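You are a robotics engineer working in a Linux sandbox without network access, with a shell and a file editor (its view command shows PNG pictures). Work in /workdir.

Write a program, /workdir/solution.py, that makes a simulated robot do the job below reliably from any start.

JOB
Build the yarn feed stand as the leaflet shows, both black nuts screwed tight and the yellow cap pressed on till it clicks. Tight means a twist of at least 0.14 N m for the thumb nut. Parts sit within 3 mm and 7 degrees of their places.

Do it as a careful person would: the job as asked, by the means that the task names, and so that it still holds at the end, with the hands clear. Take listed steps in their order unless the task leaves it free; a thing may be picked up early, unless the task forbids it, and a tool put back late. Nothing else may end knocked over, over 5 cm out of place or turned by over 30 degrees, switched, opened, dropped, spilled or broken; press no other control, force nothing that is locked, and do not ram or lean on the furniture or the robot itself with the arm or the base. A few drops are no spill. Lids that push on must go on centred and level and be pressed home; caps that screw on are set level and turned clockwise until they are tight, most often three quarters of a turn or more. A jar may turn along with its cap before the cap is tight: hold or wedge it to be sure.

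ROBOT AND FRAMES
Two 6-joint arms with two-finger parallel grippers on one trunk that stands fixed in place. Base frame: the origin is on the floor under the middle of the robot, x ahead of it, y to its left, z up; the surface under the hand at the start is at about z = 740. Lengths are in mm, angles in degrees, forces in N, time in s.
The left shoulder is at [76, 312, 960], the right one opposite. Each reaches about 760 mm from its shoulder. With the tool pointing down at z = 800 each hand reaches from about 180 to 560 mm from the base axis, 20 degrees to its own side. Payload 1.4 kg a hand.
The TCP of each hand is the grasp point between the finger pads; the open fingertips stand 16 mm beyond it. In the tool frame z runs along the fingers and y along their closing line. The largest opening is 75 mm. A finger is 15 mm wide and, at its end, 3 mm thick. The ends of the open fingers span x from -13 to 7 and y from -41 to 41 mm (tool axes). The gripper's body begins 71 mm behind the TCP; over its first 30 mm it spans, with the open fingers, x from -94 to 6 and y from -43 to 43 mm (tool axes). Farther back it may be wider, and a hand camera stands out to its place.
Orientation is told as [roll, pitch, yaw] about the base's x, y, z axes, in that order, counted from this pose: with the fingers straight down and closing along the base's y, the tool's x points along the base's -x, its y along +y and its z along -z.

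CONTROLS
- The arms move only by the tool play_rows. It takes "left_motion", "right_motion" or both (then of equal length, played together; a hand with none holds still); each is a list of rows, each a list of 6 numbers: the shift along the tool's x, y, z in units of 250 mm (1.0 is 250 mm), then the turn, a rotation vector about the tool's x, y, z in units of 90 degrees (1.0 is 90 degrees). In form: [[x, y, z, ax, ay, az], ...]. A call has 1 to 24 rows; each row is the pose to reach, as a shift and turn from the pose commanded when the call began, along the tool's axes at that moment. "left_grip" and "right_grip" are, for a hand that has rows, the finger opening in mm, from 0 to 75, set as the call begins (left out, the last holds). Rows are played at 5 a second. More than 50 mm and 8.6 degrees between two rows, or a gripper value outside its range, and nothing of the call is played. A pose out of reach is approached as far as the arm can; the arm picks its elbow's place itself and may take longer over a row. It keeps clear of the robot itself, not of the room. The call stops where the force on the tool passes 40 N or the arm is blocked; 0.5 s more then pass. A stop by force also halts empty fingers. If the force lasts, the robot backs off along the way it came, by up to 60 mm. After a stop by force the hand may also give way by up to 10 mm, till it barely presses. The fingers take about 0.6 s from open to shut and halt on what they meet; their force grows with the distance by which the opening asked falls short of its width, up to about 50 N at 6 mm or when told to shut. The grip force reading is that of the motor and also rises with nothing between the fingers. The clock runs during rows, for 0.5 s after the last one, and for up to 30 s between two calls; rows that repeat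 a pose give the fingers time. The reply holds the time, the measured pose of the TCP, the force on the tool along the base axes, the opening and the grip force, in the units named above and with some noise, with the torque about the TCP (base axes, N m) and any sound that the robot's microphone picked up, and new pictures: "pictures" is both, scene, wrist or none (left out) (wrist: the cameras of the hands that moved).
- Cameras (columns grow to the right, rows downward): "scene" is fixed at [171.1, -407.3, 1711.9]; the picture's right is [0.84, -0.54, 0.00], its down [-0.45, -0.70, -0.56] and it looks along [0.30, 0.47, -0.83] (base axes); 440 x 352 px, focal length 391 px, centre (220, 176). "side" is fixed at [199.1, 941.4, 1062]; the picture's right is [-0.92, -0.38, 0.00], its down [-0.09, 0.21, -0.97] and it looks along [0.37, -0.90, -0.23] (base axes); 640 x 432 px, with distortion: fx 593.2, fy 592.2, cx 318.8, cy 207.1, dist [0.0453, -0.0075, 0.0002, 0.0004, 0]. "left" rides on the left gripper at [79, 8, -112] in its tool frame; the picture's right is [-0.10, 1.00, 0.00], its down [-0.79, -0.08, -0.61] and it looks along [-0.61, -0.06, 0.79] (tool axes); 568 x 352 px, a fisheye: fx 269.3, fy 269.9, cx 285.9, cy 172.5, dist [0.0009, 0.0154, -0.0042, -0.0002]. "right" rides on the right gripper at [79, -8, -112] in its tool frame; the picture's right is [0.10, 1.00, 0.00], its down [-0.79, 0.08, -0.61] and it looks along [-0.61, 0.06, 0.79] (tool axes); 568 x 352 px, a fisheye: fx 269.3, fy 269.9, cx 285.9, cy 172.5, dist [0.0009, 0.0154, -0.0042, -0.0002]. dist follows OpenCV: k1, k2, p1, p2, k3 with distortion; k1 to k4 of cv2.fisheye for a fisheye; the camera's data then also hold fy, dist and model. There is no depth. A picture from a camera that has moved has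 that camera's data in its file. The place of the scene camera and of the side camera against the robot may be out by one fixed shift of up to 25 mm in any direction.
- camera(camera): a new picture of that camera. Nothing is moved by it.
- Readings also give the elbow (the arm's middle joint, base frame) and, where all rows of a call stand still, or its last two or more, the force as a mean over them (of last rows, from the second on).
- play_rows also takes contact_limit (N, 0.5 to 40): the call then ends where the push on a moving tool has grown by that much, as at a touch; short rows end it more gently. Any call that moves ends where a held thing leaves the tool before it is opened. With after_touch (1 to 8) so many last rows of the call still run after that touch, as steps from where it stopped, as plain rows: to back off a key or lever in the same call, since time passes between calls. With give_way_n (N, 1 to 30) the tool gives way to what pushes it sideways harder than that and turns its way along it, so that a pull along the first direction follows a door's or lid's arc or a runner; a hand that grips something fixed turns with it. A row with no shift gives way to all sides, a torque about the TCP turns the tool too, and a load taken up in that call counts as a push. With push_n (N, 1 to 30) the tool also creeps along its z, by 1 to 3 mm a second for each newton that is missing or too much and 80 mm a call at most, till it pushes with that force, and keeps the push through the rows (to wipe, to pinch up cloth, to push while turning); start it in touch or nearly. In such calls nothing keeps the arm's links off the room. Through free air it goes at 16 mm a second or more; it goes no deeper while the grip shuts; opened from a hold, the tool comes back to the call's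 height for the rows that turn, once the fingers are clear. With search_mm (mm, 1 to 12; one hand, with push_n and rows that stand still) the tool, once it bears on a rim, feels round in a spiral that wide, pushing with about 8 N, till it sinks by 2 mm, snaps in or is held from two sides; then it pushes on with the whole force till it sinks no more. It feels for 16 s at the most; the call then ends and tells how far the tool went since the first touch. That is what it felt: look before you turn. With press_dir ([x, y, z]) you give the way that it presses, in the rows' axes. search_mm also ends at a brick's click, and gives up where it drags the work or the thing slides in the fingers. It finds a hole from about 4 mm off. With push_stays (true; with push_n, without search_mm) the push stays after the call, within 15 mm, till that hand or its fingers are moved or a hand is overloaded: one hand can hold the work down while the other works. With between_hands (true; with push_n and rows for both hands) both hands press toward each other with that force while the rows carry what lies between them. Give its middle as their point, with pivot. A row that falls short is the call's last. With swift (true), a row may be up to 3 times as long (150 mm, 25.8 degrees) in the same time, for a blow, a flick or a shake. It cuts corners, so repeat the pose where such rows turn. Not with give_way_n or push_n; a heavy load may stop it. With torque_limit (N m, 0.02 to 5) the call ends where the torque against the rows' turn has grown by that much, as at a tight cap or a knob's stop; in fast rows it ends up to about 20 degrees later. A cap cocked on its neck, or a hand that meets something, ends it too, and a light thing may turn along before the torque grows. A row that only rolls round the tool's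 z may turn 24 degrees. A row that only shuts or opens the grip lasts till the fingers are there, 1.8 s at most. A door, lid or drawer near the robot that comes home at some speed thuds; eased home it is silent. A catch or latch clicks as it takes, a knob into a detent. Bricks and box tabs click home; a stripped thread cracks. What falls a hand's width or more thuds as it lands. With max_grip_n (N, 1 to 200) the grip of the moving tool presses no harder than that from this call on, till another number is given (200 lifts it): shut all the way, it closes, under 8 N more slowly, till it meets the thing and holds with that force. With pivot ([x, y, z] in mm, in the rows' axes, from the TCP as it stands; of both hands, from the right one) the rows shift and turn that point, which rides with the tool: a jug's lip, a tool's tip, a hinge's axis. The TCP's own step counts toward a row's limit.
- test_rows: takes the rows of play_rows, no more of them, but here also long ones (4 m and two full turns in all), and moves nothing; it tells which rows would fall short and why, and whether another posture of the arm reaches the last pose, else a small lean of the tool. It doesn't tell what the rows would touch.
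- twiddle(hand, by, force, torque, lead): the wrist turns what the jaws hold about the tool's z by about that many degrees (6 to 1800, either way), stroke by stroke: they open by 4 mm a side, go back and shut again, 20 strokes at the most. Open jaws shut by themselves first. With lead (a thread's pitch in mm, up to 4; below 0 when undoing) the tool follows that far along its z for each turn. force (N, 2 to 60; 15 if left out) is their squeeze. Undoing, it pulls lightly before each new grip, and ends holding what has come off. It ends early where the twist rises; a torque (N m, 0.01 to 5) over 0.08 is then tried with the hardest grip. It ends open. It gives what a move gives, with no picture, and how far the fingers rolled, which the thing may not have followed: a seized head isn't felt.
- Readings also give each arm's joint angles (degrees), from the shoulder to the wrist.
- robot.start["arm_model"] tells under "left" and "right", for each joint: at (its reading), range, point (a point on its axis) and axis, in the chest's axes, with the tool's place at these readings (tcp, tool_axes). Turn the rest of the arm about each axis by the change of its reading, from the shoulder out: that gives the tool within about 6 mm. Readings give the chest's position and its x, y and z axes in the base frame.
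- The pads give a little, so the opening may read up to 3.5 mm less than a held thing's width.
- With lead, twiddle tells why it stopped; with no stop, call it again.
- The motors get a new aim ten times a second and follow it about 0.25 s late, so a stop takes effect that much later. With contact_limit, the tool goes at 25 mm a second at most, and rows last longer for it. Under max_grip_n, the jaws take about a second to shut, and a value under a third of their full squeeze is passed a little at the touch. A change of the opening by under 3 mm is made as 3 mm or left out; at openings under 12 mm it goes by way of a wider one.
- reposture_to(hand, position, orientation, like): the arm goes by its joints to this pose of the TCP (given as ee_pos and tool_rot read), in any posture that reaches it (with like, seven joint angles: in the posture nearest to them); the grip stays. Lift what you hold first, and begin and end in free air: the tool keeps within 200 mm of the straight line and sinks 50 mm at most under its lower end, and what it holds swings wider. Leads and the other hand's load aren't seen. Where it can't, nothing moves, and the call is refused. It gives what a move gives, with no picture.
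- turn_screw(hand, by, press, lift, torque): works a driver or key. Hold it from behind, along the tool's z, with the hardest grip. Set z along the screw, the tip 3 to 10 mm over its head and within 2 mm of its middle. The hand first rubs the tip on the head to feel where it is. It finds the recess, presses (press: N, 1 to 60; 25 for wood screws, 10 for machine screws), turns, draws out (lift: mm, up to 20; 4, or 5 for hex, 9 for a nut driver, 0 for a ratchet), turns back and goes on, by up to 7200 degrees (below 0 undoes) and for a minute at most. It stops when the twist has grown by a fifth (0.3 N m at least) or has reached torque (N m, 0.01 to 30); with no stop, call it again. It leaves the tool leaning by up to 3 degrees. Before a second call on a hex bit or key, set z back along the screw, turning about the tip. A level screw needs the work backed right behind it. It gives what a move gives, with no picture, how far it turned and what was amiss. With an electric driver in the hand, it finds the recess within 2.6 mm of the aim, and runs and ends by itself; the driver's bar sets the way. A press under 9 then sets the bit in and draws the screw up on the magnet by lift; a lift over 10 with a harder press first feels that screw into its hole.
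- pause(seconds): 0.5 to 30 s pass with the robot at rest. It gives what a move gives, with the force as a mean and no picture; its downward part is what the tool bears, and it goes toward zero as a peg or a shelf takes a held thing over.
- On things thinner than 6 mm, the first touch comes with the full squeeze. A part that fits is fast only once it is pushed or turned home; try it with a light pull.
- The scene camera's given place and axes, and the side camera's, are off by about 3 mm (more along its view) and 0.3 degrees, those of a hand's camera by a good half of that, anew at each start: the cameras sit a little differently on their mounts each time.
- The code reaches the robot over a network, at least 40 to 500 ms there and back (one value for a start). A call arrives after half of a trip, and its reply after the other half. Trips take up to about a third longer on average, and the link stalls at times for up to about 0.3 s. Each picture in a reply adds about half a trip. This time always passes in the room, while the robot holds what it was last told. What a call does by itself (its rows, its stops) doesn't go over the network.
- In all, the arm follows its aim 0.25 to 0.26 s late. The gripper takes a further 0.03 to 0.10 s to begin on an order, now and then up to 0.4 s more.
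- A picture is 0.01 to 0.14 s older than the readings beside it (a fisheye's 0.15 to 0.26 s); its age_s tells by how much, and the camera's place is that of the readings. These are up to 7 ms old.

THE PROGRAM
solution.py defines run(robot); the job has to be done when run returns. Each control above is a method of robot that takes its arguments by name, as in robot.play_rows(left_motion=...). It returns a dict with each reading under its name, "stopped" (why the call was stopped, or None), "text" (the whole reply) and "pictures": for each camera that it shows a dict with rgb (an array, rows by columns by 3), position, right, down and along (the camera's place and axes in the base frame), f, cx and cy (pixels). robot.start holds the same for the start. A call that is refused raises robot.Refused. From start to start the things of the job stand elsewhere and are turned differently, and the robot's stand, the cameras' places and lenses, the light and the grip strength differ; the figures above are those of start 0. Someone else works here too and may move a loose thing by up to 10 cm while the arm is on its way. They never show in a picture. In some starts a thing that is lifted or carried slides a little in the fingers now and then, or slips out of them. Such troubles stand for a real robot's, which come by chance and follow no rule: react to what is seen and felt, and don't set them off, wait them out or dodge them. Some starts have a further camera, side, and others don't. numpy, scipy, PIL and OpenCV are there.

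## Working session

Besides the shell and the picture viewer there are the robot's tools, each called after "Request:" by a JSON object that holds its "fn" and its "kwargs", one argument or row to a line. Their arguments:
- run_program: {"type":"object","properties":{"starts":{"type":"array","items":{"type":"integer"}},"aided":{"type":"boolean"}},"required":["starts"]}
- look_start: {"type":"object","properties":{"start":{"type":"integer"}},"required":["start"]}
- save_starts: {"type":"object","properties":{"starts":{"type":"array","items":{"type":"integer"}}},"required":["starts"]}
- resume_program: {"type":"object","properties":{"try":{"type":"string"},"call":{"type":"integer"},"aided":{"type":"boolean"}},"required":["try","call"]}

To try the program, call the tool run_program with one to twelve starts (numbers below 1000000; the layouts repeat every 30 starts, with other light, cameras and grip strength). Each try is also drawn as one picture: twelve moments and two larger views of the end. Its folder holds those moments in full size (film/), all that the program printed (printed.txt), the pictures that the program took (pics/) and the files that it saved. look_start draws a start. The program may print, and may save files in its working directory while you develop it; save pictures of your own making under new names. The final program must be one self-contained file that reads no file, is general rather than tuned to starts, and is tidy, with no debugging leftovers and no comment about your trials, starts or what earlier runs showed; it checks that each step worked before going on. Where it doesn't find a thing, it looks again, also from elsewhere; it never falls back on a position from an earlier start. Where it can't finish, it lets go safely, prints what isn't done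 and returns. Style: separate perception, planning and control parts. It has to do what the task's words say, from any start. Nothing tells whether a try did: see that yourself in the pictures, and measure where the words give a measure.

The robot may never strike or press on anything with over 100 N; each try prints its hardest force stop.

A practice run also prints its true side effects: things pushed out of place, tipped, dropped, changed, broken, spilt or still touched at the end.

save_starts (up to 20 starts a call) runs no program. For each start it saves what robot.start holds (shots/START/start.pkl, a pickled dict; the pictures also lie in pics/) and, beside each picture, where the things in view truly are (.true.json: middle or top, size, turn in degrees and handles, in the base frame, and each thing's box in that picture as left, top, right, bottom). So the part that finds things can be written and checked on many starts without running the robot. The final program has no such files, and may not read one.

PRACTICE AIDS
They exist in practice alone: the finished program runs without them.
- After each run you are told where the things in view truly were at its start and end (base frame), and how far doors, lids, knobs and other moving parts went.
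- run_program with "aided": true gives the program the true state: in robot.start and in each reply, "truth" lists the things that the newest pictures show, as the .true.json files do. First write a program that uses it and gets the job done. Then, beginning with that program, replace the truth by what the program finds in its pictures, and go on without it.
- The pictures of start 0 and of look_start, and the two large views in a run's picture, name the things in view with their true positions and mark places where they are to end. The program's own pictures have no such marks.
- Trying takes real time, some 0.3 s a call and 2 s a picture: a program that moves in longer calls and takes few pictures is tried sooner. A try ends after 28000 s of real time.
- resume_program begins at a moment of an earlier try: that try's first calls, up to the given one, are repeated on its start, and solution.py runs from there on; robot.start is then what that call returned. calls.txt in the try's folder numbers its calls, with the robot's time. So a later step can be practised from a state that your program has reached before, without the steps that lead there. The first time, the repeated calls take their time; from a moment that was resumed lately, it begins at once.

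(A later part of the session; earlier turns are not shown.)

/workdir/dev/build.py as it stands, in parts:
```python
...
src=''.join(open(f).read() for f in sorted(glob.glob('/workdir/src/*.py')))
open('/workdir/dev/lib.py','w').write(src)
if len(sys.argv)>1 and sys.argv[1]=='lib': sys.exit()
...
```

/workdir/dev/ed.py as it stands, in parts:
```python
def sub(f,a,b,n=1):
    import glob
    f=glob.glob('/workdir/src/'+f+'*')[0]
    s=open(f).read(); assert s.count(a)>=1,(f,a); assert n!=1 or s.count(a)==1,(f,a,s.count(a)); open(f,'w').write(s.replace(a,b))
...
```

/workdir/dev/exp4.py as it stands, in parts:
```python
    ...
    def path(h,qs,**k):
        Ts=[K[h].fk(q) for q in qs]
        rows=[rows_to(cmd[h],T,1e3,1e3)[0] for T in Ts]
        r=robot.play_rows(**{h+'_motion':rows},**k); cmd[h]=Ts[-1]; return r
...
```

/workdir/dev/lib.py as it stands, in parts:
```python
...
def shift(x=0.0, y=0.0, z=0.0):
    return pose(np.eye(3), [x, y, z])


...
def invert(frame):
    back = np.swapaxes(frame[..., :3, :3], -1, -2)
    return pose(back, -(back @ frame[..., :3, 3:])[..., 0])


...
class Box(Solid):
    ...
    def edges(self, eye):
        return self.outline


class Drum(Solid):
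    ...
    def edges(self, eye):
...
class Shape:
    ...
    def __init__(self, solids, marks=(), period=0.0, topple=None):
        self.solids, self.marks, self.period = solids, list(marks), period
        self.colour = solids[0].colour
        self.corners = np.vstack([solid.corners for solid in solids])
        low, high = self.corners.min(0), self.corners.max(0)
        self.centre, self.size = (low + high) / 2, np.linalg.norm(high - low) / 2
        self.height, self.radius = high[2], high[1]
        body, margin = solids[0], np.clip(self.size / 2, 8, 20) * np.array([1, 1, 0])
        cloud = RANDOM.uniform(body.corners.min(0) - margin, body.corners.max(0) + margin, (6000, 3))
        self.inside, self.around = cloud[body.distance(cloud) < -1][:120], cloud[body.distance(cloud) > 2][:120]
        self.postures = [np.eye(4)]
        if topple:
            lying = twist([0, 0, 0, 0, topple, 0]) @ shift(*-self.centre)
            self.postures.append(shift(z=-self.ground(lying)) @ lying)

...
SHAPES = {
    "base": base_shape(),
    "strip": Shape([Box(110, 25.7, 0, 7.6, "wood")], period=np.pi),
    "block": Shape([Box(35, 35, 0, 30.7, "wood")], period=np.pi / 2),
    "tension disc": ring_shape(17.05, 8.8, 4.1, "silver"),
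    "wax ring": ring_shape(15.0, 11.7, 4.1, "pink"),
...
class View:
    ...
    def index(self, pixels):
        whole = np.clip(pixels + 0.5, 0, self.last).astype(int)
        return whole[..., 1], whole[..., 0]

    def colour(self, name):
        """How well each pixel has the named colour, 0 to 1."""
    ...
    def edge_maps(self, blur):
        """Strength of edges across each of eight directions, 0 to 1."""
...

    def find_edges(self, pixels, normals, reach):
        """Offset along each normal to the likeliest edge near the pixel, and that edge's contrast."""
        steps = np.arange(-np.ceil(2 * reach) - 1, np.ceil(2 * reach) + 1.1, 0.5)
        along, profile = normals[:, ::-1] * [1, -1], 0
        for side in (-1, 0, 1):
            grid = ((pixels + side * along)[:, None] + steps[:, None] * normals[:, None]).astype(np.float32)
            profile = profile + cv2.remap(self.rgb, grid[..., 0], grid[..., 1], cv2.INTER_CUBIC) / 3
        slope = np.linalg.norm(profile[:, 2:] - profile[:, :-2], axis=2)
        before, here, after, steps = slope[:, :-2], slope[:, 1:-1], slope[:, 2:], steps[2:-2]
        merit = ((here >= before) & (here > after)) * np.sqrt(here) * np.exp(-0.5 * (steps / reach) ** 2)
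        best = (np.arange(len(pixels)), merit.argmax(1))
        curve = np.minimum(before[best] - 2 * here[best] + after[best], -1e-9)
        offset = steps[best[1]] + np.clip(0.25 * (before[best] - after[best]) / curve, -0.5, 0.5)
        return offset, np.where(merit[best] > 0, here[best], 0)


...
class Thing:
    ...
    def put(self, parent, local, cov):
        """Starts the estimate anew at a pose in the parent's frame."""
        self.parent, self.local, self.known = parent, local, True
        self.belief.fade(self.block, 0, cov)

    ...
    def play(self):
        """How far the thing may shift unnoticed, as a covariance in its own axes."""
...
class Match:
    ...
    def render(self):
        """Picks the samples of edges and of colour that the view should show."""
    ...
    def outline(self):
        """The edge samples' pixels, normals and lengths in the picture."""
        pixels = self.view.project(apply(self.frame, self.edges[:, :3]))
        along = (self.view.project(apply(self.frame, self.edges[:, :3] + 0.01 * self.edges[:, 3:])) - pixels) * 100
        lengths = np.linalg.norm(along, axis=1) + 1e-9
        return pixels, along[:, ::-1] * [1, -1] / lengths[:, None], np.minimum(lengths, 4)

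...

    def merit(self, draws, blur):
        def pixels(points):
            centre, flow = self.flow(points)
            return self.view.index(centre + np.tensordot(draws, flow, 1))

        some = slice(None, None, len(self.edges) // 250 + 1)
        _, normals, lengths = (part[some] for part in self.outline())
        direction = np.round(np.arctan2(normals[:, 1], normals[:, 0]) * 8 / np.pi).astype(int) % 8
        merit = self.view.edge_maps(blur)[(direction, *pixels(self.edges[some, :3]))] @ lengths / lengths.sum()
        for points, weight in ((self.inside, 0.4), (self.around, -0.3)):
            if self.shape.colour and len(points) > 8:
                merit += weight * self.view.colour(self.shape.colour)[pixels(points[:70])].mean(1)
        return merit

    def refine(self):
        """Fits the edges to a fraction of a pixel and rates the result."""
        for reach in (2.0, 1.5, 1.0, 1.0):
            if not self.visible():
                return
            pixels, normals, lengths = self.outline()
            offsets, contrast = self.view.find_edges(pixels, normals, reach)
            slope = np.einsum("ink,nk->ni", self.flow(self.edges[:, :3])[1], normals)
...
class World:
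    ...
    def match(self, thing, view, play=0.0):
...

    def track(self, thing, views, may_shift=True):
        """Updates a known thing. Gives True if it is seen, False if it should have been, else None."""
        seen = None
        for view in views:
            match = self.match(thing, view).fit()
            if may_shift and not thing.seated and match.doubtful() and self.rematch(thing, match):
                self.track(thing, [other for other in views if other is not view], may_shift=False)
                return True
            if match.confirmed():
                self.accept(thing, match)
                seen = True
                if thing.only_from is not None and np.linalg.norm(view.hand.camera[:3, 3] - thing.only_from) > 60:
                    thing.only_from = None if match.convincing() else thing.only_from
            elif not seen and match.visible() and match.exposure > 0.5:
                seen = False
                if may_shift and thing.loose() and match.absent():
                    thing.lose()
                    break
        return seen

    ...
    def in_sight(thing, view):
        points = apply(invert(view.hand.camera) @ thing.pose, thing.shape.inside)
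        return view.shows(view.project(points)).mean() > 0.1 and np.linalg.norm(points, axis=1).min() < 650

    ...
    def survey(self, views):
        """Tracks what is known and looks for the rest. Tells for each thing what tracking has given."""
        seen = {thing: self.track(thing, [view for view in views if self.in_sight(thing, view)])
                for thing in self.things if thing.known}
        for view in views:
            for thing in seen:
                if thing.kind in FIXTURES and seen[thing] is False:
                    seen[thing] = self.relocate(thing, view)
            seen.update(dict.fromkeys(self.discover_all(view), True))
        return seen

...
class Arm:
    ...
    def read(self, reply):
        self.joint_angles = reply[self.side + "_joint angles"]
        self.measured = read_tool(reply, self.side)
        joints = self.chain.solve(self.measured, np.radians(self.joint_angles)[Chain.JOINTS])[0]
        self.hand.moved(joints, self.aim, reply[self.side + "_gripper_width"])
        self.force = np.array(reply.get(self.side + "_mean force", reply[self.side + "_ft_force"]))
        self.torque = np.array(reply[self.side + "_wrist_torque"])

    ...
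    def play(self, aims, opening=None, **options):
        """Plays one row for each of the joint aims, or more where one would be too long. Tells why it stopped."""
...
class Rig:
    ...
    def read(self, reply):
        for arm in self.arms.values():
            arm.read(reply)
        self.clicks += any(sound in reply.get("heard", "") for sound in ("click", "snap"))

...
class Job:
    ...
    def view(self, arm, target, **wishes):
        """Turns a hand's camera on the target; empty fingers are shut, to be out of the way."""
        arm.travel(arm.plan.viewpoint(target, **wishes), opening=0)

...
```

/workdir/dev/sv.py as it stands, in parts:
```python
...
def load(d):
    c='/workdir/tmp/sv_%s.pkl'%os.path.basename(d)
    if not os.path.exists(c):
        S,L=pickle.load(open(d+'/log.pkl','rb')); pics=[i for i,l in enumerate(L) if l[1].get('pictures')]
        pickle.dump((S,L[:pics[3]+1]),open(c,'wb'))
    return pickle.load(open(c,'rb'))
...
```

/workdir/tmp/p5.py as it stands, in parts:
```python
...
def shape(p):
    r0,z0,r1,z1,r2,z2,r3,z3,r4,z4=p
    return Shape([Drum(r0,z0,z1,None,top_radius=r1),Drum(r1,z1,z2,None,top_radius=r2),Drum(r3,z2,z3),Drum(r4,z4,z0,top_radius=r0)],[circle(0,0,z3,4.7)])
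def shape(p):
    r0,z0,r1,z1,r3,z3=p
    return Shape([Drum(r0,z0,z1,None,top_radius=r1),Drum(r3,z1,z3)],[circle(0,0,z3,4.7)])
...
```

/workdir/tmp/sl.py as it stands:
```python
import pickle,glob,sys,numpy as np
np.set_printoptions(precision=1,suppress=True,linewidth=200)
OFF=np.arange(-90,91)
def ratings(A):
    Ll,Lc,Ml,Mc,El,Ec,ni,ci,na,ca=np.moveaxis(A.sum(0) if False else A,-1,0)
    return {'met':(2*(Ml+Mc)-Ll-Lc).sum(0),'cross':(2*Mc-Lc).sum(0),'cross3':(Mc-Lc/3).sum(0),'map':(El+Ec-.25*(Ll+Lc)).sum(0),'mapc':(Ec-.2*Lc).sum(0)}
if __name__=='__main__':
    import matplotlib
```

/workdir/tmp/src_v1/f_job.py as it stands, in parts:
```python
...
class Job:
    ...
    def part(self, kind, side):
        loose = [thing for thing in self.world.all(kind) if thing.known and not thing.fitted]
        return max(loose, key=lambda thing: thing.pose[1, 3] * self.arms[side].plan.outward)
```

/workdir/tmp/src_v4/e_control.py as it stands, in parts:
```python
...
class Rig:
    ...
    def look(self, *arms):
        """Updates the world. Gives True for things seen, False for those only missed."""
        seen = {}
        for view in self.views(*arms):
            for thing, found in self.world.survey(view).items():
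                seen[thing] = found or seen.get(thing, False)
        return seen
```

```bash
cd /workdir && cat > tmp/sl2.py <<'EOF'
import sys; sys.path.insert(0,'/workdir/tmp')
from sl import *
rows=[]
for f in sorted(glob.glob('/workdir/tmp/sl/*.pkl')):
    name=f.split('/')[-1][:-4]
    for n,kind,held,near,A in pickle.load(open(f,'rb')):
        if name=='033_start357' and kind=='mast' and n<225: continue
        if name=='033_start343' and kind!='mast' and 52<n<79: continue
        rows.append((name,n,kind,held,near,A))
print(len(rows))
def R(A,b,c=0):
    Ll,Lc,Ml,Mc,El,Ec,ni,ci,na,ca=np.moveaxis(A,-1,0)
    return (El+Ec-b*(Ll+Lc)).sum(0)
def Rm(A): return ratings(A)['met']
far=np.abs(OFF)>=6
for label,fn in (('map.15',lambda A:R(A,.15)),('map.25',lambda A:R(A,.25)),('map.35',lambda A:R(A,.35)),('met/2',lambda A:Rm(A)/2),('both',lambda A:(R(A,.25)+Rm(A)/2)/2)):
  for kind,held in (('mast',True),('guide bar',True),('guide bar',False)):
    S=[r for r in rows if r[2]==kind and r[3]==held]; C=np.array([fn(r[5]) for r in S])
    fp=C[:,far].max(1)-C[:,88:93].max(1)
    tp=np.array([C[:,89:92].min(1)-C[:,90+d] for d in (-60,-30,-15,-8,8,15,30,60)])
    print(label,kind[:4],held,len(S),'fp top',np.sort(fp)[::-1][:6].round(),'tp median',np.median(tp,1).round(),'tp20%',np.percentile(tp,20,axis=1).round())
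    if label=='map.25':
        for i in np.argsort(-fp)[:4]: print('     ',S[i][:2],round(S[i][4]),len(S[i][5]),OFF[C[i].argmax()],C[i].max().round(),C[i,90].round(),'share %.2f'%(S[i][5][:,90,3].sum()/(S[i][5][:,90,1].sum()+1e-9)),S[i][5][:,90,1].round())
EOF
python3 tmp/sl2.py
```

```text
562
map.15 mast True 83 fp top [  3.  -6.  -6. -10. -10. -10.] tp median [107.  62.  50.  28.  46.  58.  80. 149.] tp20% [ 88.  48.  38.  22.  32.  39.  44. 105.]
map.15 guid True 273 fp top [94. 77. 77. 75. 74. 68.] tp median [128. 106.  88.  62.  62.  83. 105. 153.] tp20% [61. 69. 51. 34. 40. 57. 72. 89.]
map.15 guid False 206 fp top [26. 14.  7.  2.  0.  0.] tp median [124. 106.  90.  64.  71.  96. 118. 153.] tp20% [ 86.  81.  68.  50.  45.  68.  80. 104.]
map.25 mast True 83 fp top [ -3.  -8.  -9. -14. -14. -14.] tp median [113.  63.  56.  32.  43.  52.  66. 124.] tp20% [96. 53. 47. 26. 30. 34. 44. 89.]
      ('033_start333', 35) 143 2 -1 234.0 229.0 share 0.95 [29. 24.]
      ('031_start315', 536) 140 2 0 208.0 208.0 share 0.85 [ 5. 28.]
      ('033_start333', 37) 143 2 0 287.0 287.0 share 0.82 [28. 24.]
      ('033_start333', 44) 143 2 0 211.0 211.0 share 0.83 [12. 24.]
map.25 guid True 273 fp top [68. 59. 58. 51. 51. 45.] tp median [125. 107.  86.  62.  62.  85. 107. 149.] tp20% [71. 73. 50. 34. 41. 58. 75. 95.]
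      ('033_start357', 336) 90 2 58 412.0 340.0 share 0.86 [93. 47.]
      ('032_start330', 138) 95 2 -36 344.0 270.0 share 0.62 [134.  46.]
      ('032_start330', 140) 95 2 -35 345.0 277.0 share 0.56 [134.  46.]
      ('032_start344', 160) 113 2 -57 368.0 317.0 share 0.98 [100.  46.]
map.25 guid False 206 fp top [11.  1.  0. -0. -0. -0.] tp median [126. 108.  91.  64.  71.  97. 122. 157.] tp20% [101.  84.  72.  51.  47.  70.  81. 111.]
      ('033_start334', 27) 655 1 66 41.0 31.0 share 0.76 [28.]
      ('031_start1028', 528) 605 1 -5 108.0 106.0 share 0.88 [94.]
      ('031_start1028', 522) 605 1 -5 109.0 107.0 share 0.88 [93.]
      ('031_start319', 543) 642 1 -1 49.0 48.0 share 0.84 [83.]
map.35 mast True 83 fp top [ -9. -10. -12. -12. -17. -18.] tp median [126.  68.  60.  37.  38.  45.  56. 103.] tp20% [104.  54.  51.  29.  27.  29.  37.  76.]
map.35 guid True 273 fp top [42. 41. 40. 30. 29. 27.] tp median [124. 106.  84.  62.  62.  83. 109. 144.] tp20% [79. 71. 49. 36. 43. 57. 72. 96.]
map.35 guid False 206 fp top [ 8.  1. -0. -0. -1. -1.] tp median [129. 112.  92.  64.  71.  95. 128. 159.] tp20% [100.  86.  69.  50.  49.  69.  79. 115.]
met/2 mast True 83 fp top [ 24.  11.   8.  -6.  -8. -10.] tp median [157.  86.  76.  38.  20.  34.  59. 138.] tp20% [137.  68.  59.  25.  -1.  14.  32. 108.]
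met/2 guid True 273 fp top [56. 46. 42. 31. 29. 22.] tp median [135. 104.  84.  61.  62.  93. 111. 148.] tp20% [ 90.  70.  50.  31.  33.  57.  71. 105.]
met/2 guid False 206 fp top [  4.   2.   0.  -1.  -3. -10.] tp median [138. 108.  87.  52.  58.  82. 112. 156.] tp20% [111.  84.  58.  31.  34.  60.  86. 114.]
both mast True 83 fp top [ -2.  -8.  -9. -15. -20. -21.] tp median [137.  75.  67.  37.  33.  46.  67. 130.] tp20% [118.  65.  54.  27.  18.  25.  43. 103.]
both guid True 273 fp top [35. 33. 31. 27. 19. 19.] tp median [131. 109.  85.  62.  63.  86. 111. 150.] tp20% [ 90.  75.  55.  38.  43.  67.  75. 105.]
both guid False 206 fp top [ 4.  1.  1. -1. -2. -5.] tp median [135. 110.  90.  59.  63.  90. 121. 164.] tp20% [109.  87.  64.  43.  44.  64.  82. 116.]
```

```bash
cd /workdir && cat > tmp/sl3.py <<'EOF'
exec(open('/workdir/tmp/sl2.py').read().split("def R(A")[0])
far=np.abs(OFF)>=6
for wl,b in ((1,.35),(.5,.35),(.3,.3),(.5,.3),(.5,.4),(.3,.4)):
  for kind,held in (('mast',True),('guide bar',True),('guide bar',False)):
    S=[r for r in rows if r[2]==kind and r[3]==held]
    P=np.array([r[5].sum(0) for r in S]); Ll,Lc,Ml,Mc,El,Ec=np.moveaxis(P,-1,0)[:6]
    C=wl*(El-b*Ll)+Ec-b*Lc; X=Ec-b*Lc
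    gain=C[:,far].max(1)-C[:,88:93].max(1); trig=X[:,90]<5
    out=[]
    for d in (-60,-30,-15,-8,8,15,30,60):
        g=np.array([C[i,np.abs(OFF)<=1].min() for i in range(len(S))])-C[:,90+d]
        out.append(np.mean((g>20)&(X[:,90+d]<5)&(np.abs(OFF[C.argmax(1)])<4)))
    print(wl,b,kind[:4],held,'trig %.2f'%trig.mean(),'fp all',np.sort(gain)[::-1][:4].round(),'fp trig',np.sort(gain[trig])[::-1][:4].round(),'tp',(100*np.array(out)).round())
EOF
python3 tmp/sl3.py
```

```text
562
1 0.35 mast True trig 0.00 fp all [ -9. -10. -12. -12.] fp trig [] tp [100. 100. 100.  90.  92.  95.  95. 100.]
1 0.35 guid True trig 0.01 fp all [42. 41. 40. 30.] fp trig [ 6.  3. -3.] tp [79. 79. 71. 50. 53. 74. 82. 82.]
1 0.35 guid False trig 0.01 fp all [ 8.  1. -0. -0.] fp trig [  8. -25.] tp [96. 97. 94. 88. 92. 95. 96. 95.]
0.5 0.35 mast True trig 0.00 fp all [ -5.  -7.  -8. -10.] fp trig [] tp [100. 100. 100.  83.  73.  77.  87. 100.]
0.5 0.35 guid True trig 0.01 fp all [40. 38. 29. 28.] fp trig [ 2.  1. -3.] tp [80. 78. 70. 49. 52. 73. 82. 82.]
0.5 0.35 guid False trig 0.01 fp all [ 7.  1. -0. -1.] fp trig [  7. -19.] tp [96. 97. 94. 88. 92. 95. 96. 95.]
0.3 0.3 mast True trig 0.00 fp all [ 5. -4. -6. -7.] fp trig [] tp [98. 96. 95. 66. 66. 70. 81. 98.]
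0.3 0.3 guid True trig 0.01 fp all [44. 41. 32. 28.] fp trig [-0. -0. -3.] tp [73. 69. 60. 39. 45. 63. 77. 76.]
0.3 0.3 guid False trig 0.00 fp all [ 8.  2.  0. -0.] fp trig [8.] tp [95. 95. 92. 78. 82. 94. 95. 94.]
0.5 0.3 mast True trig 0.00 fp all [ -5.  -6.  -6. -10.] fp trig [] tp [100. 100.  99.  78.  76.  80.  86. 100.]
0.5 0.3 guid True trig 0.01 fp all [46. 44. 33. 29.] fp trig [ 2.  1. -3.] tp [74. 71. 60. 40. 46. 64. 76. 76.]
0.5 0.3 guid False trig 0.00 fp all [ 8.  1. -0. -1.] fp trig [8.] tp [96. 96. 93. 78. 83. 95. 95. 95.]
0.5 0.4 mast True trig 0.02 fp all [ -4.  -8.  -9. -10.] fp trig [-18. -20.] tp [100.  99. 100.  87.  69.  70.  84. 100.]
0.5 0.4 guid True trig 0.03 fp all [34. 32. 29. 22.] fp trig [34. 17.  2.  1.] tp [87. 87. 78. 62. 65. 82. 88. 88.]
0.5 0.4 guid False trig 0.01 fp all [ 6.  1. -0. -1.] fp trig [  6. -19.] tp [98. 97. 95. 94. 94. 95. 96. 96.]
0.3 0.4 mast True trig 0.02 fp all [ 6. -3. -5. -8.] fp trig [-10. -15.] tp [98. 95. 95. 76. 60. 57. 71. 96.]
0.3 0.4 guid True trig 0.03 fp all [35. 32. 28. 24.] fp trig [35. 17.  1.  0.] tp [87. 86. 78. 61. 64. 81. 88. 89.]
0.3 0.4 guid False trig 0.01 fp all [ 6.  0. -0. -1.] fp trig [  6. -16.] tp [98. 97. 95. 94. 93. 95. 96. 96.]
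```

```bash
cd /workdir && cat > tmp/e4.py <<'EOF'
import sys; sys.path.insert(0,'/workdir/dev')
from ed import *
sub('b','''        self.height, self.radius = high[2], high[1]
''','''        self.height, self.radius = high[2], high[1]
        self.lengthwise = 1.0 * (high - low > 8 * np.median(high - low))  # the axis of a long shape, else zeros
''')
sub('c','''    def merit(self, draws, blur):
        def pixels(points):
            centre, flow = self.flow(points)
            return self.view.index(centre + np.tensordot(draws, flow, 1))

        some = slice(None, None, len(self.edges) // 250 + 1)
        _, normals, lengths = (part[some] for part in self.outline())
        direction = np.round(np.arctan2(normals[:, 1], normals[:, 0]) * 8 / np.pi).astype(int) % 8
        merit = self.view.edge_maps(blur)[(direction, *pixels(self.edges[some, :3]))] @ lengths / lengths.sum()
        for points, weight in ((self.inside, 0.4), (self.around, -0.3)):
            if self.shape.colour and len(points) > 8:
                merit += weight * self.view.colour(self.shape.colour)[pixels(points[:70])].mean(1)
        return merit
''','''    def merit(self, draws, blur):
        def pixels(points):
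            centre, flow = self.flow(points)
            return centre + np.tensordot(draws, flow, 1)

        some = slice(None, None, len(self.edges) // 250 + 1)
        _, normals, lengths = (part[some] for part in self.outline())
        merit = self.view.edge_strength(pixels(self.edges[some, :3]), normals, blur) @ lengths / lengths.sum()
        for points, weight in ((self.inside, 0.4), (self.around, -0.3)):
            if self.shape.colour and len(points) > 8:
                merit += weight * self.view.colour(self.shape.colour)[self.view.index(pixels(points[:70]))].mean(1)
        return merit

    def backing(self, slide):
        """How well the picture bears out a long shape that has slid so far: all its edges, and those across it."""
        self.frame = self.prior @ shift(*slide * self.shape.lengthwise)
        self.render()
        (pixels, normals, lengths), runs = self.outline(), self.edges[:, 3:]
        backing = lengths * (self.view.edge_strength(pixels, normals, 1.5) - 0.35)
        return backing.sum(), backing @ (np.abs(runs @ self.shape.lengthwise) < 0.8 * np.linalg.norm(runs, axis=1))
''')
sub('c','''    def find_edges(self, pixels, normals, reach):''','''    def edge_strength(self, pixels, normals, blur):
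        direction = np.round(np.arctan2(normals[:, 1], normals[:, 0]) * 8 / np.pi).astype(int) % 8
        return self.edge_maps(blur)[(direction, *self.index(pixels))]

    def find_edges(self, pixels, normals, reach):''')
sub('c','''    def track(self, thing, views, may_shift=True):''','''    def realign(self, thing, views):
        """A long thing's sides fit however far it has slid lengthwise. If its ends do not, finds out where they do."""
        def backing(slide):
            return np.sum([match.backing(slide) for match in matches], axis=0)

        if thing.seated or not (thing.known and views and thing.shape.lengthwise.any()):
            return False
        matches = [self.match(thing, view) for view in views]
        now, ends = backing(0)
        if ends > 5:
            return False
        best, slide = max((backing(slide)[0], slide) for slide in np.arange(-105, 106, 1.5))
        slid = abs(slide) > 5 and best > max(now, 0) + 20
        if slid:
            thing.put(thing.parent, thing.local @ invert(thing.seat) @ thing.pose @ shift(*slide * thing.shape.lengthwise),
                      thing.play() / 4)
        return slid

    def track(self, thing, views, may_shift=True):''')
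sub('c','''        seen = {thing: self.track(thing, [view for view in views if self.in_sight(thing, view)])
                for thing in self.things if thing.known}
''','''        seen = {}
        for thing in self.things:
            if thing.known:
                showing = [view for view in views if self.in_sight(thing, view)]
                seen[thing] = self.track(thing, showing)
                if self.realign(thing, showing):
                    seen[thing] = self.track(thing, showing)
''')
EOF
python3 tmp/e4.py; sed -n '/^class Thing/,/def slope/p' src/c_perception.py;  sed -n '/    def fade/,/^class /p' src/c_perception.py | head -40; sed -n '/    def discover_in_seat/,/def relocate/p' src/c_perception.py; python3 dev/build.py lib; python3 -c "
import sys; sys.path.insert(0,'dev')
from lib import *
print({k:s.lengthwise for k,s in SHAPES.items() if s.lengthwise.any()})"
```

```text
class Thing:
    """A part or fixture, placed relative to what carries it: a thing, a hand or (None) the table."""

    def __init__(self, belief, kind):
        self.belief, self.kind, self.shape = belief, kind, SHAPES[kind]
        self.block = belief.add(np.zeros((6, 6)))
        self.parent, self.local = None, np.eye(4)
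        self.known, self.last_seen, self.last_seat = False, None, None
        self.only_from = None  # a small thing seen from this one point alone may be a mere likeness
        self.place, self.seated = None, False  # where it has been put, and whether it has been seen to sit there
        self.span = 0.0  # the fingers' opening when they took it

    @property
    def seat(self):
        return self.local if self.parent is None else self.parent.pose @ self.local

    @property
    def pose(self):
        return self.seat @ twist(self.belief.mean[self.block])

    def held_by(self):
        return self.parent if isinstance(self.parent, Hand) else None

    def slope(self):
    def fade(self, block, keep, cov):
        """Keeps a share of what is known of the block and adds new uncertainty."""
        self.mean[block] *= keep
        self.cov[block] *= keep
        self.cov[:, block] *= keep
        self.cov[block, block] += cov

    def redefine(self, block, slope):
        """Restarts the block at zero as a linear function of the state so far."""
        rows = slope @ self.cov
        self.cov[block], self.cov[:, block] = rows, rows.T
        self.cov[block, block], self.mean[block] = rows @ slope.T, 0

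    def fuse(self, predict, information):
        """`predict` gives a measurement's slope in the state and what it leaves unexplained."""
        prior = self.mean.copy()
        for _ in range(3):
            slope, rest = predict()
            cross = self.cov @ slope.T
            gain = cross @ np.linalg.solve(np.eye(len(rest)) + information @ slope @ cross, information)
            self.mean = prior + gain @ (rest + slope @ (self.mean - prior))
        self.cov -= gain @ cross.T
        self.cov = (self.cov + self.cov.T) / 2


class Hand:
    def discover_in_seat(self, thing, view):
        """Looks for a thing on or in what has last carried it. The mast starts in its block."""
        if thing.last_seat and thing.last_seat[0].known:
            carrier, local, place = thing.last_seat
            thing.put(carrier, local, spread(0.3, DEG))
            if thing.last_seen is not None:
                match = self.match(thing, view, thing.play()).fit()
                thing.known = match.confirmed() and match.length > 3 * thing.shape.size and match.edge_share > 0.75
                if thing.known:
                    thing.place = place
                    thing.loosen(thing.play())
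                    self.accept(thing, match)
        return thing.known

    def relocate(self, fixture, view):
{'mast': array([0., 0., 1.]), 'guide bar': array([1., 0., 0.])}
```

```bash
cd /workdir && wc -l src/*.py && awk 'length>120 {print FILENAME": "FNR}' src/*.py; grep -n "def realign" -A45 src/c_perception.py; grep -n "realign" src/*.py
```

```text
   248 src/a_geometry.py
   147 src/b_models.py
   720 src/c_perception.py
   381 src/d_planning.py
   223 src/e_control.py
   643 src/f_job.py
  2362 total
src/c_perception.py: 570
src/f_job.py: 174
src/f_job.py: 348
556:    def realign(self, thing, views):
557-        """A long thing's sides fit however far it has slid lengthwise. If its ends do not, finds out where they do."""
558-        def backing(slide):
559-            return np.sum([match.backing(slide) for match in matches], axis=0)
560-
561-        if thing.seated or not (thing.known and views and thing.shape.lengthwise.any()):
562-            return False
563-        matches = [self.match(thing, view) for view in views]
564-        now, ends = backing(0)
565-        if ends > 5:
566-            return False
567-        best, slide = max((backing(slide)[0], slide) for slide in np.arange(-105, 106, 1.5))
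568-        slid = abs(slide) > 5 and best > max(now, 0) + 20
569-        if slid:
570-            thing.put(thing.parent, thing.local @ invert(thing.seat) @ thing.pose @ shift(*slide * thing.shape.lengthwise),
571-                      thing.play() / 4)
572-        return slid
573-
574-    def track(self, thing, views, may_shift=True):
575-        """Updates a known thing. Gives True if it is seen, False if it should have been, else None."""
576-        seen = None
577-        for view in views:
578-            match = self.match(thing, view).fit()
579-            if may_shift and not thing.seated and match.doubtful() and self.rematch(thing, match):
580-                self.track(thing, [other for other in views if other is not view], may_shift=False)
581-                return True
582-            if match.confirmed():
583-                self.accept(thing, match)
584-                seen = True
585-                if thing.only_from is not None and np.linalg.norm(view.hand.camera[:3, 3] - thing.only_from) > 60:
586-                    thing.only_from = None if match.convincing() else thing.only_from
587-            elif not seen and match.visible() and match.exposure > 0.5:
588-                seen = False
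589-                if may_shift and thing.loose() and match.absent():
590-                    thing.lose()
591-                    break
592-        return seen
593-
594-    @staticmethod
595-    def in_sight(thing, view):
596-        points = apply(invert(view.hand.camera) @ thing.pose, thing.shape.inside)
597-        return view.shows(view.project(points)).mean() > 0.1 and np.linalg.norm(points, axis=1).min() < 650
598-
599-    def support(self, places):
600-        """Height of the surface at these places: the table, a strip or the base plate."""
601-        heights = np.full(len(places), TABLE_Z)
src/c_perception.py:556:    def realign(self, thing, views):
src/c_perception.py:703:                if self.realign(thing, showing):
```

```bash
cd /workdir && diff -u tmp/src_031/c_perception.py src/c_perception.py | head -150; diff -u tmp/src_031/b_models.py src/b_models.py | head -60
```

```text
--- tmp/src_031/c_perception.py	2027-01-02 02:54:33.158144484 +0000
+++ src/c_perception.py	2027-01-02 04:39:17.947727963 +0000
@@ -73,6 +73,10 @@
             self.maps[blur] = np.sqrt(np.clip(power, 0, 1))
         return self.maps[blur]
 
+    def edge_strength(self, pixels, normals, blur):
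+        direction = np.round(np.arctan2(normals[:, 1], normals[:, 0]) * 8 / np.pi).astype(int) % 8
+        return self.edge_maps(blur)[(direction, *self.index(pixels))]
+
     def find_edges(self, pixels, normals, reach):
         """Offset along each normal to the likeliest edge near the pixel, and that edge's contrast."""
         steps = np.arange(-np.ceil(2 * reach) - 1, np.ceil(2 * reach) + 1.1, 0.5)
@@ -397,17 +401,24 @@
     def merit(self, draws, blur):
         def pixels(points):
             centre, flow = self.flow(points)
-            return self.view.index(centre + np.tensordot(draws, flow, 1))
+            return centre + np.tensordot(draws, flow, 1)
 
         some = slice(None, None, len(self.edges) // 250 + 1)
         _, normals, lengths = (part[some] for part in self.outline())
-        direction = np.round(np.arctan2(normals[:, 1], normals[:, 0]) * 8 / np.pi).astype(int) % 8
-        merit = self.view.edge_maps(blur)[(direction, *pixels(self.edges[some, :3]))] @ lengths / lengths.sum()
+        merit = self.view.edge_strength(pixels(self.edges[some, :3]), normals, blur) @ lengths / lengths.sum()
         for points, weight in ((self.inside, 0.4), (self.around, -0.3)):
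             if self.shape.colour and len(points) > 8:
-                merit += weight * self.view.colour(self.shape.colour)[pixels(points[:70])].mean(1)
+                merit += weight * self.view.colour(self.shape.colour)[self.view.index(pixels(points[:70]))].mean(1)
         return merit
 
+    def backing(self, slide):
+        """How well the picture bears out a long shape that has slid so far: all its edges, and those across it."""
+        self.frame = self.prior @ shift(*slide * self.shape.lengthwise)
+        self.render()
+        (pixels, normals, lengths), runs = self.outline(), self.edges[:, 3:]
+        backing = lengths * (self.view.edge_strength(pixels, normals, 1.5) - 0.35)
+        return backing.sum(), backing @ (np.abs(runs @ self.shape.lengthwise) < 0.8 * np.linalg.norm(runs, axis=1))
+
     def refine(self):
         """Fits the edges to a fraction of a pixel and rates the result."""
         for reach in (2.0, 1.5, 1.0, 1.0):
@@ -542,6 +553,24 @@
             self.accept(thing, wider)
         return better
 
+    def realign(self, thing, views):
+        """A long thing's sides fit however far it has slid lengthwise. If its ends do not, finds out where they do."""
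+        def backing(slide):
+            return np.sum([match.backing(slide) for match in matches], axis=0)
+
+        if thing.seated or not (thing.known and views and thing.shape.lengthwise.any()):
+            return False
+        matches = [self.match(thing, view) for view in views]
+        now, ends = backing(0)
+        if ends > 5:
+            return False
+        best, slide = max((backing(slide)[0], slide) for slide in np.arange(-105, 106, 1.5))
+        slid = abs(slide) > 5 and best > max(now, 0) + 20
+        if slid:
+            thing.put(thing.parent, thing.local @ invert(thing.seat) @ thing.pose @ shift(*slide * thing.shape.lengthwise),
+                      thing.play() / 4)
+        return slid
+
     def track(self, thing, views, may_shift=True):
         """Updates a known thing. Gives True if it is seen, False if it should have been, else None."""
         seen = None
@@ -666,8 +695,13 @@
 
     def survey(self, views):
         """Tracks what is known and looks for the rest. Tells for each thing what tracking has given."""
-        seen = {thing: self.track(thing, [view for view in views if self.in_sight(thing, view)])
-                for thing in self.things if thing.known}
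+        seen = {}
+        for thing in self.things:
+            if thing.known:
+                showing = [view for view in views if self.in_sight(thing, view)]
+                seen[thing] = self.track(thing, showing)
+                if self.realign(thing, showing):
+                    seen[thing] = self.track(thing, showing)
         for view in views:
             for thing in seen:
                 if thing.kind in FIXTURES and seen[thing] is False:
--- tmp/src_031/b_models.py	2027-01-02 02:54:33.157988124 +0000
+++ src/b_models.py	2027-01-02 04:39:17.946990273 +0000
@@ -34,6 +34,7 @@
         low, high = self.corners.min(0), self.corners.max(0)
         self.centre, self.size = (low + high) / 2, np.linalg.norm(high - low) / 2
         self.height, self.radius = high[2], high[1]
+        self.lengthwise = 1.0 * (high - low > 8 * np.median(high - low))  # the axis of a long shape, else zeros
         body, margin = solids[0], np.clip(self.size / 2, 8, 20) * np.array([1, 1, 0])
         cloud = RANDOM.uniform(body.corners.min(0) - margin, body.corners.max(0) + margin, (6000, 3))
         self.inside, self.around = cloud[body.distance(cloud) < -1][:120], cloud[body.distance(cloud) > 2][:120]
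```

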